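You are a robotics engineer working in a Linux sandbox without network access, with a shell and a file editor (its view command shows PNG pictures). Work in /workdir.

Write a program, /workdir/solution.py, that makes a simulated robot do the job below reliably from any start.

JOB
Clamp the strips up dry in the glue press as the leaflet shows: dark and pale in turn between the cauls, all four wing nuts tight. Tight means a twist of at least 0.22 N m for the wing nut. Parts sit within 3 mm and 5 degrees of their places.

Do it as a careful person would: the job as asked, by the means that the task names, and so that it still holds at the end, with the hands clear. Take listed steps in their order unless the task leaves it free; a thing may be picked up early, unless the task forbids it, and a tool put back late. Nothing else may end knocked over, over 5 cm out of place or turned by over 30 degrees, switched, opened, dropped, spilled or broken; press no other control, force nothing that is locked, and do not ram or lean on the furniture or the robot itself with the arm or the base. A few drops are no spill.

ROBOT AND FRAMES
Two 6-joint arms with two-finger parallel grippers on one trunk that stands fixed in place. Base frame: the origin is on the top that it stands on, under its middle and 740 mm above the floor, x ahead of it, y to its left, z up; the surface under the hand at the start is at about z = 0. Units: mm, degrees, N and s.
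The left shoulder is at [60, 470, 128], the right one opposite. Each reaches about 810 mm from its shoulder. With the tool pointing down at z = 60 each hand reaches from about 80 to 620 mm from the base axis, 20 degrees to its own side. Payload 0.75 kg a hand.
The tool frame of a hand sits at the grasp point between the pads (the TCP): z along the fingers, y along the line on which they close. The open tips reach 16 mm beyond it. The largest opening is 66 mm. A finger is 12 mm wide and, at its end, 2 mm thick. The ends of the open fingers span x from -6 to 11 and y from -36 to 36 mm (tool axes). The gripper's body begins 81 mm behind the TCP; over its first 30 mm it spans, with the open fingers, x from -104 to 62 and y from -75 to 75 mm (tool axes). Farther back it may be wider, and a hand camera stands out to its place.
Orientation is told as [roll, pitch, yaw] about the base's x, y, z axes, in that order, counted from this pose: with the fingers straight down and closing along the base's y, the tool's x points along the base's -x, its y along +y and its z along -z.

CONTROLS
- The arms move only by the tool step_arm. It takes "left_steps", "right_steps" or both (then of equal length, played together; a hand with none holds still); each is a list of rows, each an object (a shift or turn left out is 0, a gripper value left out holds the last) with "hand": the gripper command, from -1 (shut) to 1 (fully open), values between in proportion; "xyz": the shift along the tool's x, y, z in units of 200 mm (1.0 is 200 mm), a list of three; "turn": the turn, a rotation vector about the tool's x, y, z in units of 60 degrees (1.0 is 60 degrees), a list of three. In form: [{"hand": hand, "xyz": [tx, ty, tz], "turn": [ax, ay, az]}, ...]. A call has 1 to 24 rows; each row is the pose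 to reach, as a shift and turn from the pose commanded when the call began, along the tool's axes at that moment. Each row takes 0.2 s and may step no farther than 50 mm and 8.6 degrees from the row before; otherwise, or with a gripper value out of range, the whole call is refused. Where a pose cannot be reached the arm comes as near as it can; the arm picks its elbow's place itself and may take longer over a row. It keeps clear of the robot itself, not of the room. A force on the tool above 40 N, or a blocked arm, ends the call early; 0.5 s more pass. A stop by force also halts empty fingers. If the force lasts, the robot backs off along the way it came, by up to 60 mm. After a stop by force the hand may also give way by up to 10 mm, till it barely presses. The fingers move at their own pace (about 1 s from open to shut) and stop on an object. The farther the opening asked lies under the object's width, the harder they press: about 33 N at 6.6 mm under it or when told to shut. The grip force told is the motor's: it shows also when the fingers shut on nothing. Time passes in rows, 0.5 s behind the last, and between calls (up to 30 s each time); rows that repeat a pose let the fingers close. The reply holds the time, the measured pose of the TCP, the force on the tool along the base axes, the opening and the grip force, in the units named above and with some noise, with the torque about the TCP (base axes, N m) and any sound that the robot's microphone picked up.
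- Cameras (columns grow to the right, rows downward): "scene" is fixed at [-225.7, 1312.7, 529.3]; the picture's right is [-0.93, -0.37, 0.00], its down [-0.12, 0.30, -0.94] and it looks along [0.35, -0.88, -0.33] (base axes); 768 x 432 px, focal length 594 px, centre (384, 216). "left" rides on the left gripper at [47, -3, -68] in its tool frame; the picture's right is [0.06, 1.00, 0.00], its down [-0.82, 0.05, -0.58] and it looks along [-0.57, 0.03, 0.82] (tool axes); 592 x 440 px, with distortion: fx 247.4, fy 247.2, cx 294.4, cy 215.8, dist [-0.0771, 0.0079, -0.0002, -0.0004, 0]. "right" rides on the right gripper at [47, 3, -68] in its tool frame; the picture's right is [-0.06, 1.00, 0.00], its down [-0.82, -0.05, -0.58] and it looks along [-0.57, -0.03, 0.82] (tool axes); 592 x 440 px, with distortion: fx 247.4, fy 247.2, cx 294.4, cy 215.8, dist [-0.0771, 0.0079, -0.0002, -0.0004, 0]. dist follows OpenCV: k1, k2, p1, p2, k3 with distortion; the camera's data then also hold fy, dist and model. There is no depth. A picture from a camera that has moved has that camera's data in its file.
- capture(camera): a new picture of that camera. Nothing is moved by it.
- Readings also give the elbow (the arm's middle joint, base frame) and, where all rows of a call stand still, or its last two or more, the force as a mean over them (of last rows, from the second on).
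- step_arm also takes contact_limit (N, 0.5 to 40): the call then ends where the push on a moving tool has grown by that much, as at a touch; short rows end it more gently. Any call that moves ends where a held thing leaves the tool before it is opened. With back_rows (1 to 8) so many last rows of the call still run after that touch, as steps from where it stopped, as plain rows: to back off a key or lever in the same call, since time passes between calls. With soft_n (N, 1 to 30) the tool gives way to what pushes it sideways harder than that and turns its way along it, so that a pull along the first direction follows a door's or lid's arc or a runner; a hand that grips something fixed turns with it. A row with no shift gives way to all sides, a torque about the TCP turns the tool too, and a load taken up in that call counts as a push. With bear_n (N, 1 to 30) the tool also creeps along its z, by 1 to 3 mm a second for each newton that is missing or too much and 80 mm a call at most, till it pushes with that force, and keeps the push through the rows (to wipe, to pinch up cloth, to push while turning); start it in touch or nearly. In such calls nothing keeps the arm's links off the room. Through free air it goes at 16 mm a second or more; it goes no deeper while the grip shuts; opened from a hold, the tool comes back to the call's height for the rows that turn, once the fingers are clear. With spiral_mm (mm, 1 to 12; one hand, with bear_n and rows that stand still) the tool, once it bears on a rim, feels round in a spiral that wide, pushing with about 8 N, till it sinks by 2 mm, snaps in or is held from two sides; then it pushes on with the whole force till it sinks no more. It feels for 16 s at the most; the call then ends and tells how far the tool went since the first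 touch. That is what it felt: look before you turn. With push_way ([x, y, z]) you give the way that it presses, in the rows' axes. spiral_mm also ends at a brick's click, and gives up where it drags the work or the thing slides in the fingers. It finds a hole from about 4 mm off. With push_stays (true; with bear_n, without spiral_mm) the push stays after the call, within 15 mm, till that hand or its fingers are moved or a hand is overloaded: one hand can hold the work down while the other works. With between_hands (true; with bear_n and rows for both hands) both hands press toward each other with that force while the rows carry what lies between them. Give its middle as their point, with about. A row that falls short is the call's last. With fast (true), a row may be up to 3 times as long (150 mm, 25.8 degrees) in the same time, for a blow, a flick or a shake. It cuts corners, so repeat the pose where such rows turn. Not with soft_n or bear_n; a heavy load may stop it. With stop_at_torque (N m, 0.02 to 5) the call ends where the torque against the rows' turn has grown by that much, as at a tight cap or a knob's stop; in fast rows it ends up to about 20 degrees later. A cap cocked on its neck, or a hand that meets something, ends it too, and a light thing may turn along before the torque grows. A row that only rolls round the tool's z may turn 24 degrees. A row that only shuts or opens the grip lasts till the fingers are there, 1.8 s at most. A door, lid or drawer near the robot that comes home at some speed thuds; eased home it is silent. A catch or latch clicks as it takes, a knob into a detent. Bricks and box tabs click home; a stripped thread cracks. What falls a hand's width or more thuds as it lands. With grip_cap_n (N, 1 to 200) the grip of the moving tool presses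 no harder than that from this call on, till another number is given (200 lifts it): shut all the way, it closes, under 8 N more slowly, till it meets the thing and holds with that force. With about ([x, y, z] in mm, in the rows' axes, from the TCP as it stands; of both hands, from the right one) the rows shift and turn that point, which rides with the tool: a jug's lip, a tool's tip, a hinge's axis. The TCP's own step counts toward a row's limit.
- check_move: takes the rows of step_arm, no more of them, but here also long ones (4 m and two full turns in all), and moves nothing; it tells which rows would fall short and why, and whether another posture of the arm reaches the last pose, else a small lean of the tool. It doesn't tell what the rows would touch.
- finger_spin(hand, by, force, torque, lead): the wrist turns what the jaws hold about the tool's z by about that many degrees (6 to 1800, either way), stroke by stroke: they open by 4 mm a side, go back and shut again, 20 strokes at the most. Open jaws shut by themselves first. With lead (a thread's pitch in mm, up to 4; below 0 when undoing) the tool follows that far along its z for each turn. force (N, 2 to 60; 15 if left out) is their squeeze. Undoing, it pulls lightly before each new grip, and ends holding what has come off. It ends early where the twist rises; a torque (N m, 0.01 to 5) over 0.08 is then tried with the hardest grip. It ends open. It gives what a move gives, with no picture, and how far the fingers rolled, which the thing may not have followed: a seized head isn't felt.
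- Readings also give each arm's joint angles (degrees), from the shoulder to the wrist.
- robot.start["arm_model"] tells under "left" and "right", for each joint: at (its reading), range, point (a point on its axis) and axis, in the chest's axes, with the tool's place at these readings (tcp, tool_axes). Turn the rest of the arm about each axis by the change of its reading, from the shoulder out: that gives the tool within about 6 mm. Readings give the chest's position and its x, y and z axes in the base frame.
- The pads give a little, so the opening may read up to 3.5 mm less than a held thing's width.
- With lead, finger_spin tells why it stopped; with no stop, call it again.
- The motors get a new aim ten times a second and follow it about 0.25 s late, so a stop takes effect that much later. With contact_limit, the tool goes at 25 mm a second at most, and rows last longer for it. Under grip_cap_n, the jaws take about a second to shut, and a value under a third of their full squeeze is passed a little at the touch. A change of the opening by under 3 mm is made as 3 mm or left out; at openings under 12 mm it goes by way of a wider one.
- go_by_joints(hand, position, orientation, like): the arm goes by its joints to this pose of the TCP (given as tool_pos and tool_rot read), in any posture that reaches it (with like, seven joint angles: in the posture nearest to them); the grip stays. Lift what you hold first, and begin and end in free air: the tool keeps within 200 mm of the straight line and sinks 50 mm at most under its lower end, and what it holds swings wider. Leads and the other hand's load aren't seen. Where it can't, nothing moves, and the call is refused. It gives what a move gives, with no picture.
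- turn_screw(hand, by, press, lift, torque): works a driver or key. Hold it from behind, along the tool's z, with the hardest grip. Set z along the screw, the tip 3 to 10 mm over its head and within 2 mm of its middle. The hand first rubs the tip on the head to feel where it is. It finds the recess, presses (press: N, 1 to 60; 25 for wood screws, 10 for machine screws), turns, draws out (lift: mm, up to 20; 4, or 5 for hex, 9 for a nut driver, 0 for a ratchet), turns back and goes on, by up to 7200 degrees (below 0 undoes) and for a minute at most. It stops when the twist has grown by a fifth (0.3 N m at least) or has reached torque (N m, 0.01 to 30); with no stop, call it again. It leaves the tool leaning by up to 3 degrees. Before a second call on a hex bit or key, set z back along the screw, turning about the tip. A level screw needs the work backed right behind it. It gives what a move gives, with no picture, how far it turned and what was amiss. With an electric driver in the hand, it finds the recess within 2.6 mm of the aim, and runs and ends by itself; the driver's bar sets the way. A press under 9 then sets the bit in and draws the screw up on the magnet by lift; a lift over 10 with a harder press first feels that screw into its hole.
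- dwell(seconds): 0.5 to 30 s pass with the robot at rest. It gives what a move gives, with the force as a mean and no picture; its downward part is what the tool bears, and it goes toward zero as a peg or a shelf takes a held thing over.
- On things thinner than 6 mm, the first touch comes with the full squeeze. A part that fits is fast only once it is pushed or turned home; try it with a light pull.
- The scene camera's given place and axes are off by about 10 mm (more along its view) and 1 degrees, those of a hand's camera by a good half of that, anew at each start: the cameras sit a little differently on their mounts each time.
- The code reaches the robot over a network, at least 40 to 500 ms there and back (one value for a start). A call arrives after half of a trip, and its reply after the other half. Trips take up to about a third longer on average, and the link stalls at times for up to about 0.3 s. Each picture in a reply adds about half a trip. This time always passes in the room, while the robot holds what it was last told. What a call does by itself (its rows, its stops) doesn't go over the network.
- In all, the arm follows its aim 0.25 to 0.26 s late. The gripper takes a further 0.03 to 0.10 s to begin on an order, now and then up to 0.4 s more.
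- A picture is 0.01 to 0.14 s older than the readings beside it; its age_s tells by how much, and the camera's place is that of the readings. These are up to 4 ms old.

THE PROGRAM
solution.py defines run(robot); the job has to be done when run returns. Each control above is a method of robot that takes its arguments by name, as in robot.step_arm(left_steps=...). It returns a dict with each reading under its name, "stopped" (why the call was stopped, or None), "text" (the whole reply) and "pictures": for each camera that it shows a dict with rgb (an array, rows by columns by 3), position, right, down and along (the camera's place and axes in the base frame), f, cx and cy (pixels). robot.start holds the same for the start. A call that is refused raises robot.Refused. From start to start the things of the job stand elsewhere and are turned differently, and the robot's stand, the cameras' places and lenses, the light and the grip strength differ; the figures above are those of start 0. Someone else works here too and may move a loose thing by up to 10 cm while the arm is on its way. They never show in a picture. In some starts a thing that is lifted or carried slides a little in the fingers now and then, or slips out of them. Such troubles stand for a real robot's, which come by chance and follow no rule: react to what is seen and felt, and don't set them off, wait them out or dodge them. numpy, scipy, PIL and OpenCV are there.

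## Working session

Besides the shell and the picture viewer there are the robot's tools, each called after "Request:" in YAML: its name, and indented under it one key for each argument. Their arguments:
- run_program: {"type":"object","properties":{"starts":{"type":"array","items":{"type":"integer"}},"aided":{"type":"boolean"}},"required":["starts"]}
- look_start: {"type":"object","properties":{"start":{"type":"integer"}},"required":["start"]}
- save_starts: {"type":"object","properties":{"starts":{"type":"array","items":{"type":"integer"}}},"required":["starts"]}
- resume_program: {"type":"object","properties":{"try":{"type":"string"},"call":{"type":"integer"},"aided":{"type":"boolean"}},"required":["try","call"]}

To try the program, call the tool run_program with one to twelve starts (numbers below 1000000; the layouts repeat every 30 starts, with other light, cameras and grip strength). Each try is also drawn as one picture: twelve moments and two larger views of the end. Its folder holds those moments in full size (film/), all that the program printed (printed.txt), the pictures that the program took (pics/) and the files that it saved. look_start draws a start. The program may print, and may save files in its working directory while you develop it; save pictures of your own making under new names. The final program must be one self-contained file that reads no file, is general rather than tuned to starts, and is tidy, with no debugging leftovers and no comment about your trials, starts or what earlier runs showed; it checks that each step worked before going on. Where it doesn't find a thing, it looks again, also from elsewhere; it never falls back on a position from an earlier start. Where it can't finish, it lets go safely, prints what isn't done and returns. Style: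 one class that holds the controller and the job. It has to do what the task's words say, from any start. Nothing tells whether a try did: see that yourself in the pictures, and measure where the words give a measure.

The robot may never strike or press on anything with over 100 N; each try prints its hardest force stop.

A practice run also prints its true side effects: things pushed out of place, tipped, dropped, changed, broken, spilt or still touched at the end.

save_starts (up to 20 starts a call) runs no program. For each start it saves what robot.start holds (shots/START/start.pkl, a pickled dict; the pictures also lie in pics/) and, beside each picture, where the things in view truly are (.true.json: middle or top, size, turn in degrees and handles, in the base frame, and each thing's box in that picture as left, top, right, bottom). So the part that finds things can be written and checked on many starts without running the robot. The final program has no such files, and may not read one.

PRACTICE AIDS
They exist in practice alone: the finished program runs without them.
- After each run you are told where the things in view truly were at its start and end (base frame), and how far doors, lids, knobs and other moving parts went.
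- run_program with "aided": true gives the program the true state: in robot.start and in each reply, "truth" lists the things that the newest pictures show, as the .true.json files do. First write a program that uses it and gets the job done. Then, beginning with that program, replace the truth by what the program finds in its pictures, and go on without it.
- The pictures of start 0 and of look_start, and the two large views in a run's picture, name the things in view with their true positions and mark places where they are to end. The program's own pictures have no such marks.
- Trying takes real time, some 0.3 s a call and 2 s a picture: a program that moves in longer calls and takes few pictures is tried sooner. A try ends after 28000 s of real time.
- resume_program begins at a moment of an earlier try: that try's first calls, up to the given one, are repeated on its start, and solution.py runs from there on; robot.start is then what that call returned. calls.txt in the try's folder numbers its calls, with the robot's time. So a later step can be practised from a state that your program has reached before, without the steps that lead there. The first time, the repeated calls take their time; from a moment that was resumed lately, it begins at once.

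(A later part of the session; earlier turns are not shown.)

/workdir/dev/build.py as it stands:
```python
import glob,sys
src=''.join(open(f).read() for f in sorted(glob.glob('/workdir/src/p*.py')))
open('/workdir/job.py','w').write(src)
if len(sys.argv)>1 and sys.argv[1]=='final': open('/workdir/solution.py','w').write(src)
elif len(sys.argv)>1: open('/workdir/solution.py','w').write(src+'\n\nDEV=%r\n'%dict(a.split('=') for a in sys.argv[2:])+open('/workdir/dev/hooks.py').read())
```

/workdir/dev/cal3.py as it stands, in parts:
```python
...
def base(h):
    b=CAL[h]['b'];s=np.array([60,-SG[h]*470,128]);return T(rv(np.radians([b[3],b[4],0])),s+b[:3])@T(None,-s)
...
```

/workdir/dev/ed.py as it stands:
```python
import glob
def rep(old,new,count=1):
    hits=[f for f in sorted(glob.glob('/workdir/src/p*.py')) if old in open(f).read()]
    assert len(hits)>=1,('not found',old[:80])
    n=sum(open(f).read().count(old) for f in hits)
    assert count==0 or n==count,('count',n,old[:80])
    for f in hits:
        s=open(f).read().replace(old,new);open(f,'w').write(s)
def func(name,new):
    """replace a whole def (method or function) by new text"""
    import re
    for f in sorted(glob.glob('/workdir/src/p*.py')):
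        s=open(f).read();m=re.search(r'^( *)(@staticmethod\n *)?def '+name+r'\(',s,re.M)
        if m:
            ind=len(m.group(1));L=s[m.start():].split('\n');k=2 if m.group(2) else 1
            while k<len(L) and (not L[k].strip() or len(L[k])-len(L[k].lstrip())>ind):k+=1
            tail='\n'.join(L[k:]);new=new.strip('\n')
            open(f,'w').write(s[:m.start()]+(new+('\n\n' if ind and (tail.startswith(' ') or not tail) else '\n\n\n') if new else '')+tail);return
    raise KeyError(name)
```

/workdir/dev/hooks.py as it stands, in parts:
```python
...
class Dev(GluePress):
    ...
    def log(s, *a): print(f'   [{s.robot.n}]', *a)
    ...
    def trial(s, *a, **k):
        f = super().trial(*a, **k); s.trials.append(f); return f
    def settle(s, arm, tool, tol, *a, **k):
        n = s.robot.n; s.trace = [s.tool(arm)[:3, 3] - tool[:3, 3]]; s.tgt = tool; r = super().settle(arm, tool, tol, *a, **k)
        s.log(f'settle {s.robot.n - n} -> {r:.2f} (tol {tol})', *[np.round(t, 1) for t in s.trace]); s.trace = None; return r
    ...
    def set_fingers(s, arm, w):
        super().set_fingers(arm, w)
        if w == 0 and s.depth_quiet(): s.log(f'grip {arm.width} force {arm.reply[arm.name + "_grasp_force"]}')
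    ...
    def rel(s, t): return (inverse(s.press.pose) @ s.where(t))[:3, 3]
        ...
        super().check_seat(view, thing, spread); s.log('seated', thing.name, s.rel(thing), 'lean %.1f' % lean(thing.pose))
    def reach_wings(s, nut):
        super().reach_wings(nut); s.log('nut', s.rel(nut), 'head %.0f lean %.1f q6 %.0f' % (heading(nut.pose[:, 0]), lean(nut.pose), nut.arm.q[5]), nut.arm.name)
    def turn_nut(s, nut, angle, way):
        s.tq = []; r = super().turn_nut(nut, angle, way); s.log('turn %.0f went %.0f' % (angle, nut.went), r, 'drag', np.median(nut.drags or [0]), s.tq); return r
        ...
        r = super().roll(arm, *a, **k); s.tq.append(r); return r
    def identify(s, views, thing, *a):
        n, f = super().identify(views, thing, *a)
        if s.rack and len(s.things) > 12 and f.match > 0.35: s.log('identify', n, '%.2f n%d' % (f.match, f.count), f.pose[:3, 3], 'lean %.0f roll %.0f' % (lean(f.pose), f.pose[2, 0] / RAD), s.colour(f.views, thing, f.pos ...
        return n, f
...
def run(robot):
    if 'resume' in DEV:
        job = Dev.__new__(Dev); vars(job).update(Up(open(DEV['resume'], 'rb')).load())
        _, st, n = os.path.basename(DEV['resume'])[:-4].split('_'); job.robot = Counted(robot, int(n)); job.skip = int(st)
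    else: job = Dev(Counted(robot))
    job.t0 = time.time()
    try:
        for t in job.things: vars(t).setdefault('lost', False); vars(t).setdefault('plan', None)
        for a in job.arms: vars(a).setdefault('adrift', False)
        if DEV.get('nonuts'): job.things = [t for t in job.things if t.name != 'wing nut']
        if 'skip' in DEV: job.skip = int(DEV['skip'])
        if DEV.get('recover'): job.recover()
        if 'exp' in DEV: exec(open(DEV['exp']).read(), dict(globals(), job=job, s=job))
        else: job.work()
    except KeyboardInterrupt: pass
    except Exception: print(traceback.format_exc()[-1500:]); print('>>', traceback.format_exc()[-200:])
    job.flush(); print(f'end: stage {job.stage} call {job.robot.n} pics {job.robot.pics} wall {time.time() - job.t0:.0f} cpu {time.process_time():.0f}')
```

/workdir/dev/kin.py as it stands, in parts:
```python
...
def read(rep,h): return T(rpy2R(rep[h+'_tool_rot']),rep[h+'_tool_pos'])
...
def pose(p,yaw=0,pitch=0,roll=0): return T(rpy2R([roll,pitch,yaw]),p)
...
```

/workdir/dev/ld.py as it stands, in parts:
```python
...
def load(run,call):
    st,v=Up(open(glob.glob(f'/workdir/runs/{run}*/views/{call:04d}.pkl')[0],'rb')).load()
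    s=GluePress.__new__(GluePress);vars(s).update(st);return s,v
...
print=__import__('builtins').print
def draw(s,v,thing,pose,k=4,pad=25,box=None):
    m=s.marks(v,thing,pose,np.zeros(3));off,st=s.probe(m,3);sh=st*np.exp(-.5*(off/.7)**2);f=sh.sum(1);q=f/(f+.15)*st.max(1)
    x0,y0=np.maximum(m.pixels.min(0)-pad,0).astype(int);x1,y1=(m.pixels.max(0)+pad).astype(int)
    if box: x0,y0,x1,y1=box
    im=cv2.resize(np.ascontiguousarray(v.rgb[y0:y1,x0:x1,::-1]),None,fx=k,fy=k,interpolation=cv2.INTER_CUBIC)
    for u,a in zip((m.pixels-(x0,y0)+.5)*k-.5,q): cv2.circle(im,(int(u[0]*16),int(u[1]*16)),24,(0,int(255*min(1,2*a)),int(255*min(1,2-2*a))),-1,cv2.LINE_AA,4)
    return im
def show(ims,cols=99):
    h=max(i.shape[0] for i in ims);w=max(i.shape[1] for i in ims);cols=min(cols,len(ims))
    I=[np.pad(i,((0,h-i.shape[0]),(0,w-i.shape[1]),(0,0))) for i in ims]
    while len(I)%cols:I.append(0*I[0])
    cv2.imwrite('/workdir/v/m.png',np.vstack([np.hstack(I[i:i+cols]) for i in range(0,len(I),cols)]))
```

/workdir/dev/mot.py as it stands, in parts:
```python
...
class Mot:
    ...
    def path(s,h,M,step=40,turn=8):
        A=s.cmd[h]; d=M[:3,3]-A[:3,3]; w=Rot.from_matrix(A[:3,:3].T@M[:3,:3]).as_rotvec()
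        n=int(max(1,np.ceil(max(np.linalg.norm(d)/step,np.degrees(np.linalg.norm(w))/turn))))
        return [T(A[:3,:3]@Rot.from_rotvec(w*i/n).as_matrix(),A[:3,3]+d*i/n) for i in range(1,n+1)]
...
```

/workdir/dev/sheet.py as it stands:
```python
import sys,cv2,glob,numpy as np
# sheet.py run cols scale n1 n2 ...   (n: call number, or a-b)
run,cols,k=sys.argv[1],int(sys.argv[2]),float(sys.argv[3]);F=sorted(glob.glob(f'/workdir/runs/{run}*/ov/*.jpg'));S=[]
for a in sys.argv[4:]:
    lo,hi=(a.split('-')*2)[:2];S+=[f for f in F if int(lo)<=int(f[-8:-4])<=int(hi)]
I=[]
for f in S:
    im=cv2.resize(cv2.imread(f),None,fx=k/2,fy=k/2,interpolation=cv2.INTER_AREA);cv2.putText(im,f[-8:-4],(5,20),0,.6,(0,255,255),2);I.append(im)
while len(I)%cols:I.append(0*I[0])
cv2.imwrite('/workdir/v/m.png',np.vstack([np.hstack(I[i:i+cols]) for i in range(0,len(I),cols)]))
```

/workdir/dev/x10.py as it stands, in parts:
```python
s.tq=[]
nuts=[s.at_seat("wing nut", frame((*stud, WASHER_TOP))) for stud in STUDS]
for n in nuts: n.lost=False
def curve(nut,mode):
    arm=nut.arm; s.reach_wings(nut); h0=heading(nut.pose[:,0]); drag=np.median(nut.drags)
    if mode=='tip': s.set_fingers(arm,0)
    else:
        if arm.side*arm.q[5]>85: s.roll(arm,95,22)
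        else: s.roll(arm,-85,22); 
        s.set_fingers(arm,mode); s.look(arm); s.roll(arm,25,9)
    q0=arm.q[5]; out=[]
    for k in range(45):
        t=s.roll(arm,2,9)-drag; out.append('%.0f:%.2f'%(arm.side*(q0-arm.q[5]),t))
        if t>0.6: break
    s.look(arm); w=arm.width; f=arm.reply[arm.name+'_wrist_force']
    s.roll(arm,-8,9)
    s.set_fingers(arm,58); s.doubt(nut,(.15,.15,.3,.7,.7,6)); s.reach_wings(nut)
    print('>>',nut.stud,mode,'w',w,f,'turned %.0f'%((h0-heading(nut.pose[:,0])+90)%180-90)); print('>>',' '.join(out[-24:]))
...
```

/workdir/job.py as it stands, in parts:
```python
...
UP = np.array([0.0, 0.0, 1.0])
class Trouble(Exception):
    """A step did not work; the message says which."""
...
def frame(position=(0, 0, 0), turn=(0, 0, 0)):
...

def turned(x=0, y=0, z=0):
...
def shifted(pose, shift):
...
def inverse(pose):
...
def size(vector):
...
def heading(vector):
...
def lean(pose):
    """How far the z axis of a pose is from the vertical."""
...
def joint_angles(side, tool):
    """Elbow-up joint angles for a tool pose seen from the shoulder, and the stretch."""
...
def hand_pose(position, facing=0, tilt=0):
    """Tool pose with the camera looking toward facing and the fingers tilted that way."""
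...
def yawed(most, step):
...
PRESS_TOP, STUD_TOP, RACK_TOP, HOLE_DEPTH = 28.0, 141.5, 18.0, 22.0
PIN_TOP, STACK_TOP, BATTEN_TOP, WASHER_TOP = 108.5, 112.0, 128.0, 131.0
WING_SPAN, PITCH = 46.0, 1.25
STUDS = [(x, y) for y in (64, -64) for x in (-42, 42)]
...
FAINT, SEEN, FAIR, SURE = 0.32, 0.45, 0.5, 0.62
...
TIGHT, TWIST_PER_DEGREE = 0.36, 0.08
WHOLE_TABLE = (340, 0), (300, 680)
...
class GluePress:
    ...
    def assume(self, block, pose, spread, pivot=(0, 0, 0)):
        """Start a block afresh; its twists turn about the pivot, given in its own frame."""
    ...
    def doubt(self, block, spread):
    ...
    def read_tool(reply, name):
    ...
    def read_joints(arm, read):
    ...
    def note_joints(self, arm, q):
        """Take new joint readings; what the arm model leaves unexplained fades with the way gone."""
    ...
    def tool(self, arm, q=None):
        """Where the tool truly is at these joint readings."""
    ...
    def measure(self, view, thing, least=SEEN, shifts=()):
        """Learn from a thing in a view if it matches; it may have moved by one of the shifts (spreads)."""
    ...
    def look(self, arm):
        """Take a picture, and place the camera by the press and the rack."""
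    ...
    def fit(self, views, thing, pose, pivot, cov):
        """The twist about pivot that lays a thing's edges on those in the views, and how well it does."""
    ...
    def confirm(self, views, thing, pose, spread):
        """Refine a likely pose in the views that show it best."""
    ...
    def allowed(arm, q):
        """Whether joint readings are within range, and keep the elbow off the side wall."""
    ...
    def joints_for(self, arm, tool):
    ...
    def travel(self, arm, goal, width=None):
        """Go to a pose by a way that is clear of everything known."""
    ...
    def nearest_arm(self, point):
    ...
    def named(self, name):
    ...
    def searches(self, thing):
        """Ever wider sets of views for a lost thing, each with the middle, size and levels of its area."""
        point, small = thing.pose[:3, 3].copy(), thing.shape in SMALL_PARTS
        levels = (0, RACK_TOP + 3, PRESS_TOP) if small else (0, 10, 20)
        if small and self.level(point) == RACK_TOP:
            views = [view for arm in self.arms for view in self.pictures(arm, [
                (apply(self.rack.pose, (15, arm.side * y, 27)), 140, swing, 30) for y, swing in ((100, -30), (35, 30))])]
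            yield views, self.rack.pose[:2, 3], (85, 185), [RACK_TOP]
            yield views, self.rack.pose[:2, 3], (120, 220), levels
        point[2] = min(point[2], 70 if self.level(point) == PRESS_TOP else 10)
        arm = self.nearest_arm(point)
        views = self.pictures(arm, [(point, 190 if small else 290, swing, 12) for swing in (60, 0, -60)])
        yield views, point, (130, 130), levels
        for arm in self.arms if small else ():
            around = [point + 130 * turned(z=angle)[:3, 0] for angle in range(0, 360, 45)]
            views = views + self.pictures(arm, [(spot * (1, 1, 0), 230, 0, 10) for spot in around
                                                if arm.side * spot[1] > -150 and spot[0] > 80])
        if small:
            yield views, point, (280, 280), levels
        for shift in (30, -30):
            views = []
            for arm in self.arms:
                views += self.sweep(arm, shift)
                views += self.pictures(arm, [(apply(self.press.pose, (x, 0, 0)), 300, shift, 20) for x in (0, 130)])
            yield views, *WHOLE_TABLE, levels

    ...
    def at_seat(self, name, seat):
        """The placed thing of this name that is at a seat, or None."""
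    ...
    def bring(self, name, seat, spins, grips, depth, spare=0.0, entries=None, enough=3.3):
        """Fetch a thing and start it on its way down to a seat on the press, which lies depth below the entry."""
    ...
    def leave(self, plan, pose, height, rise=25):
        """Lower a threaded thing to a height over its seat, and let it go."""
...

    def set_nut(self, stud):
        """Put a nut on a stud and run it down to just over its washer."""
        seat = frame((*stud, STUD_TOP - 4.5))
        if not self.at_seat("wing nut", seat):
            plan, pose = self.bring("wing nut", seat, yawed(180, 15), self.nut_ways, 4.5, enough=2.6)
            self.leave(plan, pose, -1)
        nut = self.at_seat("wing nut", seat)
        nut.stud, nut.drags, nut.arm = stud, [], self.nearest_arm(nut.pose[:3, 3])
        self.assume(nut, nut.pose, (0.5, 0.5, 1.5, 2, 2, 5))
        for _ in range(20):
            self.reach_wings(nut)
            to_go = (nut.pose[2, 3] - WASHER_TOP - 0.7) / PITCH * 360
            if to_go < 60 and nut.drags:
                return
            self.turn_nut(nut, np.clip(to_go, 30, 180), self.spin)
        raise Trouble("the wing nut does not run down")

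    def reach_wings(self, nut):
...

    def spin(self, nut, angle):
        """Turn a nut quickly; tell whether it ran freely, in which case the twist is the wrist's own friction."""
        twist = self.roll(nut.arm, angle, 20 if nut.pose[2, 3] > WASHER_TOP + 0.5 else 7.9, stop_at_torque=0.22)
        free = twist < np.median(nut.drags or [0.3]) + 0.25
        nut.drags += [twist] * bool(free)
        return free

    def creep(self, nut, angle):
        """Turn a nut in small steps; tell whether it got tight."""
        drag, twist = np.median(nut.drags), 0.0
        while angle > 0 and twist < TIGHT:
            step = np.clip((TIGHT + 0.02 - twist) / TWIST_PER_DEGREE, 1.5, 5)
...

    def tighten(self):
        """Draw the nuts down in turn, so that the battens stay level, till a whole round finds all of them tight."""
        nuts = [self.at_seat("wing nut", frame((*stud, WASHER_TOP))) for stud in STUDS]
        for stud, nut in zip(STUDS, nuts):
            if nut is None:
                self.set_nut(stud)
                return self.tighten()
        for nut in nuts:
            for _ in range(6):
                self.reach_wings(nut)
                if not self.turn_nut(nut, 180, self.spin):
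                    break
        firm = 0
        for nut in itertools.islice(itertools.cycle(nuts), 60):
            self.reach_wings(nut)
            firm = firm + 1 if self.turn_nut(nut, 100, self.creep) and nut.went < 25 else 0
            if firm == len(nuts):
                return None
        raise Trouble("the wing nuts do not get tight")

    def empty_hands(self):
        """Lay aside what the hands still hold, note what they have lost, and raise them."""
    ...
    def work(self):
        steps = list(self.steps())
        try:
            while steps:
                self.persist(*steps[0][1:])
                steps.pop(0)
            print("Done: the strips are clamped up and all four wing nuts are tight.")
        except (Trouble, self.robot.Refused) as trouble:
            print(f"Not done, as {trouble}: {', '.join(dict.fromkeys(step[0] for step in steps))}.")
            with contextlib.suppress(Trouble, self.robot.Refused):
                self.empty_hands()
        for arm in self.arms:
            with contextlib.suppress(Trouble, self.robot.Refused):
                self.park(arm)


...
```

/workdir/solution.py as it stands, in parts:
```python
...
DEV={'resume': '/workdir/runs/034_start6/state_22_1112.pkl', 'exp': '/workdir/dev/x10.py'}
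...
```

Request:
resume_program:
  try: "034_start6"
  call: 1112

```text
start 6: the program ran to its end; ended at 2465 s after 2 calls; force stops 0; side effects: none; picture: runs/036_start6/film.png
truly, at the start (base frame, mm): green caul middle [281.0, 189.0, 6.0], turned -1.0 degrees; dark strip middle [269.0, 263.0, 5.0], turned 6.0 degrees; pale strip middle [318.0, -271.0, 5.0], turned -2.0 degrees; dark strip middle [338.0, 334.0, 5.0], turned 0.0 degrees; pale strip middle [338.0, -334.0, 5.0], turned 0.0 degrees; dark strip middle [383.0, 498.0, 5.0], turned -28.0 degrees; pale strip middle [314.0, -464.0, 5.0], turned 135.0 degrees; green caul middle [298.0, -194.0, 6.0], turned -3.0 degrees; cross batten middle [407.0, 74.0, 8.0], turned -83.0 degrees; cross batten middle [389.0, -65.0, 8.0], turned -72.0 degrees; guide pin middle [500.0, 128.0, 54.0], turned -89.0 degrees; guide pin middle [506.0, -152.0, 54.0], turned -89.0 degrees; wide washer middle [473.0, 81.0, 28.0], turned -89.0 degrees; wide washer middle [475.0, 19.0, 28.0], turned -89.0 degrees; wide washer middle [476.0, -43.0, 28.0], turned -89.0 degrees; wide washer middle [477.0, -105.0, 28.0], turned -89.0 degrees
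truly, at the end (base frame, mm): green caul middle [293.0, 0.0, 34.0], turned -90.0 degrees; dark strip middle [292.0, 1.0, 45.0], turned -90.0 degrees; pale strip middle [293.0, 0.0, 55.0], turned 90.0 degrees; dark strip middle [293.0, -1.0, 64.0], turned -90.0 degrees; pale strip middle [293.0, 0.0, 74.0], turned 90.0 degrees; dark strip middle [292.0, 0.0, 84.0], turned -90.0 degrees; pale strip middle [293.0, -1.0, 94.0], turned -90.0 degrees; green caul middle [292.0, 0.0, 105.0], turned 90.0 degrees; cross batten middle [293.0, -65.0, 119.0], turned 0.0 degrees; cross batten middle [293.0, 63.0, 119.0], turned 180.0 degrees; guide pin middle [293.0, 88.0, 57.0], turned -56.0 degrees; wide washer middle [250.0, -64.0, 128.0], turned -38.0 degrees; wide washer middle [251.0, 63.0, 128.0], turned -28.0 degrees; wide washer middle [334.0, 63.0, 129.0], turned -16.0 degrees; wide washer middle [334.0, -64.0, 129.0], turned -152.0 degrees; wing nut middle [251.0, -64.0, 141.0], turned -56.0 degrees
Traceback (most recent call last):
  File "solution.py", line 1951, in run
    if 'exp' in DEV: exec(open(DEV['exp']).read(), dict(globals(), job=job, s=job))
                     ~~~~^^^^^^^^^^^^^^^^^^^^^^^^^^^^^^^^^^^^^^^^^^^^^^^^^^^^^^^^^^
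  File "<string>"
>> m.name)
    ~~~~~~~~~~~~~~~~~~~^^^^^
  File "solution.py", line 1701, in reach_wings
    raise Trouble("the wing nut is not seen on its stud")
<run_path>.Trouble: the wing nut is not seen on its stud

end: stage 0 call 1114 pics 1 wall 1 cpu 1
```

```bash
cd /workdir/dev; cat ../runs/036*/log.txt | head -5 | cut -c1-200; python3 - <<'E'
from ld import *
s,v=load('034',1112)
for f in (s.press,s.rack): s.measure(v,f)
nut=s.at_seat("wing nut", frame((-42,64,131)))
ims=[]
for spin in range(-90,91,15):
    f=s.confirm([v],nut,nut.pose@turned(z=spin),(0.5,0.5,1,1,1,6)); print(spin,'%.2f'%f.match,f.count,f.twist)
    if f.match>0.45: ims.append(draw(s,v,nut,f.pose))
show(ims or [draw(s,v,nut,nut.pose)])
E
```

```text
   [1114] see press: NO 0.05 n93 twist [-0.5   0.3   0.04  0.01  0.03 -0.04]
   [1114] see rack: NO 0.03 n204 twist [ 0.06 -0.18  0.13 -0.02 -0.01 -0.01]
   [1114] see washer: NO 0.00 n0 twist [0. 0. 0. 0. 0. 0.]
   [1114] see wing nut: NO 0.00*/0.00 n0 twist [0. 0. 0. 0. 0. 0.]
Traceback (most recent call last):
-90 0.50 165 [ -0.86  -0.12   0.3    0.9    0.27 -15.05]
-75 0.38 162 [-0.8  -0.16  0.31  0.82 -0.11 -8.36]
-60 0.40 165 [-0.77 -0.24  0.4   0.58  0.07  3.95]
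-45 0.37 171 [-0.7  -0.21  0.35  0.59 -0.21 -1.91]
-30 0.35 180 [ -0.74  -0.24   0.38   0.66  -0.1  -11.53]
-15 0.37 191 [-0.7  -0.13  0.29  0.58 -0.1   4.67]
0 0.40 197 [-0.72 -0.12  0.24  0.34 -0.04  1.3 ]
15 0.41 182 [-0.71 -0.05  0.2   0.76 -0.17  3.12]
30 0.45 155 [-0.55  0.25 -0.08  1.7   0.24  9.55]
45 0.73 155 [-0.64  0.47 -0.68  0.7   0.57  9.81]
60 0.73 156 [-0.69  0.39 -0.57  0.75  0.47 -5.13]
75 0.73 154 [ -0.72   0.37  -0.54   0.77   0.44 -20.07]
90 0.49 163 [ -0.85  -0.17   0.4    0.97   0.05 -15.78]
```

```bash
cd /workdir; python3 dev/sheet.py 036 1 1 1114; grep -n "^11[01][0-9] " runs/036*/calls.txt | tail -8;  grep "^11[01][0-9] " runs/034*/calls.txt | sed -n 8,16p; cat runs/036*/pics/*.json | head -c 600; python3 - <<'E'
import sys; sys.path.insert(0,'/workdir/dev')
from ld import *
s,v=load('034',1112); print(v.q, v.arm.command, v.arm.adrift)
s,v=load('036',1114); print(v.q, v.arm.command, v.arm.adrift)
E
```

```text
1107:1107 2450.0 s step_arm
1108:1108 2453.3 s step_arm
1109:1109 2454.5 s step_arm
1110:1110 2459.3 s step_arm
1111:1111 2464.3 s step_arm
1112:1112 2462.9 s capture
1113:1113 2464.3 s step_arm
1114:1114 2464.7 s capture
1107 2450.0 s step_arm
1108 2453.3 s step_arm
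1109 2454.5 s step_arm
1110 2459.3 s step_arm
1111 2464.3 s step_arm
1112 2464.7 s capture
1113 2466.6 s step_arm
1114 2469.1 s step_arm
1115 2473.1 s step_arm
{"position": [396.4, 111.5, 295.4], "right": [0.8218, 0.5658, -0.0673], "down": [0.4611, -0.5909, 0.662], "along": [0.3348, -0.575, -0.7465], "f": 247.4, "cx": 294.4, "cy": 215.8, "fy": 247.2, "dist": [-0.0771, 0.0079, -0.0002, -0.0004, 0], "model": "radial", "age_s": 0.027}{"position": [393.4, 114.4, 302.1], "right": [0.825, 0.5608, -0.0696], "down": [0.4574, -0.5903, 0.665], "along": [0.3318, -0.5804, -0.7435], "f": 247.4, "cx": 294.4, "cy": 215.8, "fy": 247.2, "dist": [-0.0771, 0.0079, -0.0002, -0.0004, 0], "model": "radial", "age_s": 0.037}[ 66.21  17.59  81.83   0.34  77.13 143.08] [ 66.15  17.39  81.28   0.45  77.15 142.77] False
[ 46.35  45.75  15.6    5.49 112.54 -10.33] [ 66.15  17.39  81.28   0.45  77.15 142.16] False
```

View /workdir/v/m.png

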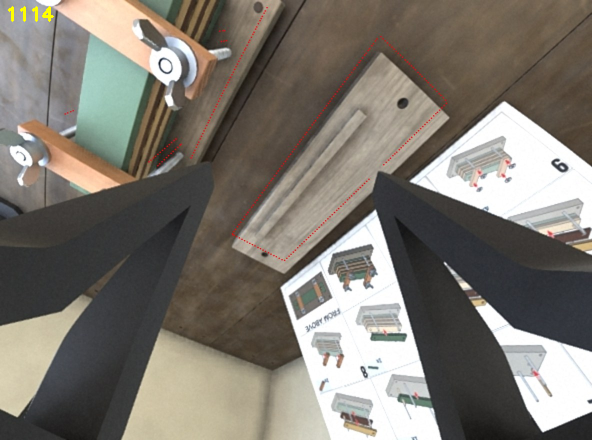

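```bash
cd /workdir/dev; python3 - <<'E'
s=open('hooks.py').read()
s=s.replace("""        if DEV.get('nonuts')""","""        for a in job.arms if 'resume' in DEV and 'left_tool_pos' in robot.start else ():
            q = job.read_joints(a, job.read_tool(robot.start, a.name))
            if np.abs(q - a.q).max() > 1:
                print('>> resync', a.name, a.q, q); job.note_joints(a, q); a.command, a.adrift, a.at_work = q, True, True
                if DEV.get('home'): robot.go_by_joints(hand=a.name, position=[320, a.side * 300, 300], orientation=[0, 0, 0]); r = robot.dwell(seconds=0.5); job.note_joints(a, job.read_joints(a, job.read_tool(r, a.name))); a.command = job.read_joints(a, hand_pose((320, a.side * 300, 300)))
        if DEV.get('nonuts')""")
open('hooks.py','w').write(s)
E
python3 build.py dev resume=/workdir/runs/034_start6/state_22_1112.pkl exp=/workdir/dev/x10.py home=1
```

```text
(no output)
```

Request:
resume_program:
  try: "034_start6"
  call: 1112

```text
start 6: the program ran to its end; ended at 3052 s after 364 calls; force stops 0; side effects: none; picture: runs/037_start6/film.png
truly, at the start (base frame, mm): green caul middle [281.0, 189.0, 6.0], turned -1.0 degrees; dark strip middle [269.0, 263.0, 5.0], turned 6.0 degrees; pale strip middle [318.0, -271.0, 5.0], turned -2.0 degrees; dark strip middle [338.0, 334.0, 5.0], turned 0.0 degrees; pale strip middle [338.0, -334.0, 5.0], turned 0.0 degrees; dark strip middle [383.0, 498.0, 5.0], turned -28.0 degrees; pale strip middle [314.0, -464.0, 5.0], turned 135.0 degrees; green caul middle [298.0, -194.0, 6.0], turned -3.0 degrees; cross batten middle [407.0, 74.0, 8.0], turned -83.0 degrees; cross batten middle [389.0, -65.0, 8.0], turned -72.0 degrees; guide pin middle [500.0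, 128.0, 54.0], turned -89.0 degrees; guide pin middle [506.0, -152.0, 54.0], turned -89.0 degrees; wide washer middle [473.0, 81.0, 28.0], turned -89.0 degrees; wide washer middle [475.0, 19.0, 28.0], turned -89.0 degrees; wide washer middle [476.0, -43.0, 28.0], turned -89.0 degrees; wide washer middle [477.0, -105.0, 28.0], turned -89.0 degrees
truly, at the end (base frame, mm): green caul middle [293.0, 0.0, 34.0], turned -90.0 degrees; dark strip middle [292.0, 1.0, 45.0], turned -90.0 degrees; pale strip middle [293.0, 0.0, 54.0], turned 90.0 degrees; dark strip middle [293.0, 0.0, 64.0], turned -90.0 degrees; pale strip middle [293.0, 0.0, 74.0], turned 90.0 degrees; dark strip middle [292.0, 1.0, 84.0], turned -90.0 degrees; pale strip middle [293.0, -1.0, 94.0], turned -90.0 degrees; green caul middle [292.0, 0.0, 105.0], turned 90.0 degrees; cross batten middle [293.0, -65.0, 119.0], turned 0.0 degrees; cross batten middle [294.0, 63.0, 119.0], turned 179.0 degrees; guide pin middle [293.0, 88.0, 57.0], turned -57.0 degrees; guide pin middle [293.0, -88.0, 57.0], turned -124.0 degrees; wide washer middle [250.0, -64.0, 128.0], turned -38.0 degrees; wide washer middle [335.0, 63.0, 129.0], turned -16.0 degrees; wide washer middle [335.0, -64.0, 128.0], turned -152.0 degrees; wing nut middle [251.0, -64.0, 141.0], turned -61.0 degrees
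>> resync left [ 66.21  17.59  81.83   0.34  77.13 143.08] [ 46.39  47.94  12.8    5.27 113.36 -10.08]
>> resync right [  1.37 -16.96  97.55   0.12  96.71  -0.31] [ 83.31  25.3   50.09  -1.47 103.58 175.17]
   [1145] !! stopped in row 2 (left hand): the held thing left the tool; the commanded pose is now the measured one | []
>> (-42, 64) 26 w 26.8 [-1.1, -5.9, 5.3] turned 14
>> 2:-0.04 4:-0.05 6:-0.02 8:-0.04 10:-0.05 12:-0.02 14:-0.08 16:-0.05 18:-0.07 20:-0.05 22:0.03 24:0.04 26:0.03 28:0.02 30:0.03 32:0.06 34:0.04 36:0.07 37:0.55 38:1.32
>> (42, 64) 26 w 26.8 [-1.6, 3.2, -3.0] turned 68
>> 43:0.05 46:0.04 47:0.09 50:0.03 52:0.06 54:0.06 56:0.04 58:0.03 60:0.07 62:0.06 64:0.09 65:0.14 68:0.10 70:0.10 72:0.09 73:0.07 75:0.11 77:0.08 79:0.08 81:0.09 83:0.09 85:0.08 87:0.07 89:0.08
>> (-42, -64) 0 w 17.7 [5.4, 1.7, 0.0] turned 5
>> 2:0.17 4:0.30 6:0.38 7:0.47 9:0.55 11:0.60 12:1.06
>> (42, -64) tip w 42.4 [2.8, 6.2, -0.7] turned 83
>> 44:0.01 46:0.04 48:0.07 50:0.05 52:0.07 54:0.05 56:0.01 58:0.05 59:0.06 62:0.11 64:0.07 66:0.08 68:0.09 69:0.08 72:0.05 73:0.09 76:0.14 77:0.07 80:0.11 82:0.11 83:0.09 86:0.10 88:0.13 89:0.09
   [1315] !! stopped in row 2 (left hand): the held thing left the tool; the commanded pose is now the measured one | []
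>> (-42, 64) tip w 16.9 [1.7, -3.2, 0.9] turned -38
>> 1:0.36 3:0.45 5:0.33 7:0.23 9:0.27 11:0.18 13:0.15 15:-0.07 17:0.04 19:0.04 21:-0.06 24:inf
>> (42, 64) 0 w 15.9 [-1.5, 2.2, 4.9] turned -89
>> 44:0.09 46:0.09 48:0.09 50:0.05 52:0.10 54:0.08 56:0.12 58:0.08 61:0.01 62:0.14 64:0.07 66:0.13 68:0.11 70:0.12 72:0.10 74:0.13 76:0.09 78:0.11 80:0.14 83:0.10 85:0.09 86:0.15 88:0.09 90:0.11
>> (-42, -64) 26 w 25.2 [0.7, -2.9, -0.5] turned 0
>> 2:-0.06 4:0.00 6:-0.02 8:-0.03 10:-0.04 12:-0.04 14:-0.04 16:-0.03 18:-0.04 20:0.53 20:1.19
>> (42, -64) 30 w 30.9 [0.4, -2.5, 0.4] turned 64
>> 44:0.10 45:0.10 48:0.04 49:0.11 52:0.07 54:0.09 55:0.08 58:0.06 59:0.09 62:0.11 63:0.09 66:0.11 68:0.10 69:0.11 72:0.08 74:0.07 75:0.11 77:0.10 80:0.12 81:0.14 83:0.14 85:0.09 87:0.13 90:0.11
end: stage 0 call 1472 pics 30 wall 528 cpu 31
```

```bash
cd /workdir/dev
python3 - <<'E'
from ed import *
func('set_nut','''    def set_nut(self, stud):
        """Put a nut on a stud and run it down to just over its washer."""
        seat = frame((*stud, STUD_TOP - 4.5))
        if not self.at_seat("wing nut", seat):
            plan, pose = self.bring("wing nut", seat, yawed(180, 15), self.nut_ways, 4.5, enough=2.6)
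            self.leave(plan, pose, -1)
        nut = self.at_seat("wing nut", seat)
        nut.stud, nut.drags, nut.arm = stud, [], self.nearest_arm(nut.pose[:3, 3])
        self.assume(nut, nut.pose, (0.5, 0.5, 1.5, 2, 2, 5))
        for _ in range(20):
            self.reach_nut(nut)
            to_go = (nut.pose[2, 3] - WASHER_TOP - 0.7) / PITCH * 360
            if to_go < 60 and nut.drags:
                return
            self.spin(nut, np.clip(to_go, 30, 180))
        raise Trouble("the wing nut does not run down")
''')
func('reach_wings','''    def reach_nut(self, nut, behind=0):
        """Set the open fingers round a nut on its stud, so far behind its wing tips, with the wrist wound back."""
        def grip():
            centre = np.r_[nut.pose[:2, 3], nut.pose[2, 3] + 19]
            poses = [hand_pose(centre, heading(nut.pose[:, 0]) + behind + facing) for facing in (90, 270)]
            return min(poses, key=lambda pose: abs(joint_angles(arm.side, inverse(arm.base.pose) @ pose)[0][5]
                                                   - arm.offset[5] - arm.side * 70))

        arm = nut.arm
        if size(self.tool(arm)[:3, 3] - grip()[:3, 3]) < 4:
            self.roll(arm, arm.side * (arm.q[5] - self.joints_for(arm, grip())[5]), 22)
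        else:
            self.travel(arm, grip(), WING_SPAN + 12)
        view = self.look(arm)
        self.measure(view, self.at_seat("washer", frame((*nut.stud, WASHER_TOP))))
        if self.trial(view, nut).match < SURE:
            # The fingers may have come off the wings in the last stroke.
            fits = [self.confirm([view], nut, nut.pose @ spin, (0.5, 0.5, 1, 1, 1, 6)) for spin in yawed(90, 15)]
            nut.pose = max(fits, key=lambda fit: fit.match).pose
        if not self.measure(view, nut, SEEN, [(0.5, 0.5, 2, 3, 3, 20)]):
            nut.lost = True
            raise Trouble("the wing nut is not seen on its stud")
        self.settle(arm, grip(), 1.3, [np.zeros(3), (0, 15, 0)], 3)
''')
func('turn_nut','''    def take_hold(self, nut, width):
        """Shut the fingers on a nut; return how far the wrist can turn it, which is 0 after a miss."""
        self.set_fingers(nut.arm, 0)
        return nut.arm.side * nut.arm.q[5] + 162 if -5 < nut.arm.width - width < 3 else 0

    def end_stroke(self, nut, went):
        self.set_fingers(nut.arm, WING_SPAN + 12)
        nut.pose = shifted(nut.pose @ turned(z=-went), -went / 360 * PITCH * UP)
        self.doubt(nut, (0.15, 0.15, 0.3, 0.7, 0.7, 6))
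''')
func('spin','''    def spin(self, nut, angle):
        """A quick stroke by the wing tips; tell whether the nut ran freely, with only the wrist's drag felt."""
        arm, angle, twist = nut.arm, min(angle, self.take_hold(nut, WING_SPAN)), math.inf
        start = arm.q[5]
        if angle > 0:
            twist = self.roll(arm, angle, 20 if nut.pose[2, 3] > WASHER_TOP + 0.5 else 7.9, stop_at_torque=0.22)
        self.end_stroke(nut, arm.side * (start - arm.q[5]))
        free = twist < np.median(nut.drags or [0.3]) + 0.25
        nut.drags += [twist] * bool(free)
        return free
''')
func('creep','''    def creep(self, nut):
        """A slow stroke by the hub, where the fingers wedge against the wings; tell whether the nut was tight."""
        self.reach_nut(nut, 70)
        most, drag, twist, went = min(130, self.take_hold(nut, HUB)), np.median(nut.drags), 0.0, 0.0
        while went < most and twist < TIGHT:
            step = np.clip((TIGHT + 0.02 - twist) / TWIST_PER_DEGREE, 1.5, 5)
            twist, went = self.roll(nut.arm, step, 9) - drag, went + step
        self.end_stroke(nut, max(0, went - 15))
        return TIGHT <= twist < math.inf and went < 40
''')
func('tighten','''    def tighten(self):
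        """Draw the nuts down in turn, so that the battens stay level, till a whole round finds all of them tight."""
        nuts = [self.at_seat("wing nut", frame((*stud, WASHER_TOP))) for stud in STUDS]
        for stud, nut in zip(STUDS, nuts):
            if nut is None:
                self.set_nut(stud)
                return self.tighten()
        for loose in (nuts[:2], nuts[2:]):
            for nut in loose * 6:
                if nut in loose:
                    self.reach_nut(nut)
                    loose = loose if self.spin(nut, 180) else [each for each in loose if each is not nut]
        firm = 0
        for nut in nuts * 15:
            firm = firm + 1 if self.creep(nut) else 0
            if firm == len(nuts):
                return None
        raise Trouble("the wing nuts do not get tight")
''')
rep('WING_SPAN, PITCH = 46.0, 1.25','WING_SPAN, HUB, PITCH = 46.0, 18.0, 1.25')
rep('''            yield views, *WHOLE_TABLE, levels''','''            yield views, *(((340, 0), (260, 520)) if small else WHOLE_TABLE), levels''')
s=open('hooks.py').read()
a=s.index('    def reach_wings'); b=s.index('    def identify')
s=s[:a]+'''    tq = []
    def reach_nut(s, nut, *a):
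        super().reach_nut(nut, *a); s.log('nut', s.rel(nut), 'head %.0f lean %.1f q6 %.0f' % (heading(nut.pose[:, 0]), lean(nut.pose), nut.arm.q[5]), nut.arm.name); s.tq = []
    def end_stroke(s, nut, went):
        s.log('stroke went %.0f' % went, 'w', nut.arm.width, 'drag %.2f' % np.median(nut.drags or [0]), s.tq); super().end_stroke(nut, went)
    def creep(s, nut):
        r = super().creep(nut); s.final = {**getattr(s, 'final', {}), nut.stud: round(s.tq[-1] - np.median(nut.drags), 2) if s.tq else None}; return r
    def tighten(s):
        super().tighten(); print('>> twists', list(s.final.values()), 'z', [round(s.rel(n)[2], 1) for n in s.named('wing nut')])
    def roll(s, arm, *a, **k):
        r = super().roll(arm, *a, **k); s.tq = s.tq + [r]; return r
'''+s[b:]
s=s.replace("f.match > 0.35: s.log('identify'","f.match > (0.35 if n else 0.6): s.log('identify'")
open('hooks.py','w').write(s)
E
python3 build.py dev resume=/workdir/runs/034_start6/state_22_999.pkl
```

```text
(no output)
```

Request:
resume_program:
  try: "034_start6"
  call: 999

```text
start 6: the program ran to its end; ended at 2604 s after 167 calls; force stops 0; side effects: none; picture: runs/038_start6/film.png
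truly, at the start (base frame, mm): green caul middle [281.0, 189.0, 6.0], turned -1.0 degrees; dark strip middle [269.0, 263.0, 5.0], turned 6.0 degrees; pale strip middle [318.0, -271.0, 5.0], turned -2.0 degrees; dark strip middle [338.0, 334.0, 5.0], turned 0.0 degrees; pale strip middle [338.0, -334.0, 5.0], turned 0.0 degrees; dark strip middle [383.0, 498.0, 5.0], turned -28.0 degrees; pale strip middle [314.0, -464.0, 5.0], turned 135.0 degrees; green caul middle [298.0, -194.0, 6.0], turned -3.0 degrees; cross batten middle [407.0, 74.0, 8.0], turned -83.0 degrees; cross batten middle [389.0, -65.0, 8.0], turned -72.0 degrees; guide pin middle [500.0, 128.0, 54.0], turned -89.0 degrees; guide pin middle [506.0, -152.0, 54.0], turned -89.0 degrees; wide washer middle [473.0, 81.0, 28.0], turned -89.0 degrees; wide washer middle [475.0, 19.0, 28.0], turned -89.0 degrees; wide washer middle [476.0, -43.0, 28.0], turned -89.0 degrees; wide washer middle [477.0, -105.0, 28.0], turned -89.0 degrees
truly, at the end (base frame, mm): green caul middle [293.0, 0.0, 34.0], turned -90.0 degrees; dark strip middle [292.0, 1.0, 45.0], turned -90.0 degrees; pale strip middle [293.0, 0.0, 54.0], turned 90.0 degrees; dark strip middle [293.0, 0.0, 64.0], turned -90.0 degrees; pale strip middle [293.0, 0.0, 74.0], turned 90.0 degrees; dark strip middle [292.0, 1.0, 84.0], turned -90.0 degrees; pale strip middle [293.0, 0.0, 94.0], turned -90.0 degrees; green caul middle [292.0, 1.0, 105.0], turned 90.0 degrees; cross batten middle [293.0, -64.0, 119.0], turned 0.0 degrees; cross batten middle [293.0, 64.0, 119.0], turned 179.0 degrees; wide washer middle [251.0, 65.0, 128.0], turned -29.0 degrees; wide washer middle [334.0, 64.0, 128.0], turned -16.0 degrees; wing nut middle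 [251.0, -64.0, 141.0], turned 9.0 degrees; wing nut middle [251.0, 64.0, 141.0], turned 30.0 degrees; wing nut middle [335.0, 64.0, 141.0], turned -89.0 degrees; sash stile middle [303.0, 710.0, 13.0], turned -90.0 degrees
>> twists [np.float64(0.4), np.float64(0.54), np.float64(0.36), np.float64(0.43)] z [np.float64(129.0), np.float64(130.3), np.float64(129.9), np.float64(130.1)]
Done: the strips are clamped up and all four wing nuts are tight.
end: stage 23 call 1166 pics 20 wall 318 cpu 25
```

```bash
cd /workdir; grep "stroke\|\] nut\|!!" runs/038_start6/log.txt | cut -c1-220
```

```text
   [1003] nut [-41.21  64.09 131.65] head 61 lean 1.4 q6 36 left
   [1005] stroke went 179 w 42.4 drag 0.15 [0.16]
   [1011] nut [ 41.61  64.43 131.68] head 5 lean 1.2 q6 151 left
   [1013] stroke went 179 w 43.9 drag 0.15 [0.15]
   [1017] nut [-41.15  64.05 131.33] head -118 lean 1.3 q6 37 left
   [1019] stroke went 180 w 43.9 drag 0.16 [0.18]
   [1026] nut [ 41.43  64.43 131.14] head -174 lean 1.4 q6 152 left
   [1028] stroke went 180 w 43.9 drag 0.15 [0.21]
   [1031] nut [-41.41  63.97 130.48] head 61 lean 1.4 q6 37 left
   [1033] stroke went 179 w 42.4 drag 0.16 [0.25]
   [1038] nut [ 41.3   64.42 130.11] head 7 lean 1.4 q6 152 left
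   [1040] stroke went 99 w 42.1 drag 0.15 [inf]
   [1044] nut [-41.43  63.92 130.25] head -118 lean 1.1 q6 38 left
   [1046] stroke went 179 w 42.4 drag 0.16 [0.29]
   [1051] nut [-41.25  63.81 130.23] head 62 lean 0.9 q6 37 left
   [1053] stroke went 38 w 41.9 drag 0.17 [inf]
   [1057] nut [-42.46 -63.46 131.63] head 16 lean 0.7 q6 -41 right
   [1059] stroke went 179 w 42.4 drag 0.16 [0.17]
   [1066] nut [ 41.48 -63.96 131.37] head -155 lean 0.8 q6 -60 right
   [1068] stroke went 179 w 43.9 drag 0.14 [0.15]
   [1073] nut [-42.58 -63.38 130.85] head -163 lean 1.0 q6 -42 right
   [1075] stroke went 179 w 42.1 drag 0.16 [0.14]
   [1080] nut [ 41.45 -63.84 130.74] head 26 lean 0.9 q6 -60 right
   [1082] stroke went 180 w 43.9 drag 0.15 [0.17]
   [1086] nut [-42.83 -63.52 130.13] head 17 lean 0.7 q6 -43 right
   [1088] stroke went 180 w 43.9 drag 0.16 [0.16]
   [1095] nut [ 41.41 -63.64 130.2 ] head -154 lean 1.0 q6 -59 right
   [1097] stroke went 94 w 43.9 drag 0.15 [inf]
   [1103] nut [-42.75 -63.51 129.62] head -162 lean 1.3 q6 -43 right
   [1105] stroke went 179 w 43.9 drag 0.16 [0.19]
   [1110] nut [-42.74 -63.46 129.  ] head 19 lean 1.3 q6 -45 right
   [1112] stroke went 16 w 42.1 drag 0.16 [inf]
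   [1118] nut [-41.27  63.93 130.32] head 37 lean 0.6 q6 82 left
   [1126] stroke went 6 w 16.4 drag 0.17 [0.27, 0.29, 0.29, 0.35, 0.35, 0.43, 0.57]
   [1130] nut [ 41.6   64.39 129.92] head -88 lean 1.2 q6 128 left
   [1140] stroke went 7 w 16.9 drag 0.15 [0.29, 0.39, 0.43, 0.39, 0.34, 0.34, 0.35, 0.44, 0.7]
   [1146] nut [-42.83 -63.9  128.96] head 11 lean 1.4 q6 -105 right
   [1152] stroke went 0 w 16.4 drag 0.16 [0.17, 0.36, 0.39, 0.45, 0.52]
   [1156] nut [ 41.61 -63.58 130.08] head 116 lean 1.5 q6 -40 right
   [1163] stroke went 1 w 16.4 drag 0.15 [0.25, 0.35, 0.33, 0.39, 0.43, 0.58]
```

```bash
cd /workdir; df -h . | tail -1; du -sh runs/034_start6 runs/028_start2 runs; cd dev; python3 - <<'E'
from ed import *
rep('''            with contextlib.suppress(Trouble, self.robot.Refused):
                self.empty_hands()
''','''            for _ in range(3):
                with contextlib.suppress(Trouble, self.robot.Refused):
                    self.empty_hands()
                    break
''')
E
rm -rf ../runs/034_start6/views/1[2-6]*.pkl ../runs/030_start6/views; python3 build.py dev; rm -rf ../src_038; cp -r ../src ../src_038
```

```text
/dev/vda        252G  4.2G   77G   6% /
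467M	runs/034_start6
311M	runs/028_start2
1.9G	runs
```

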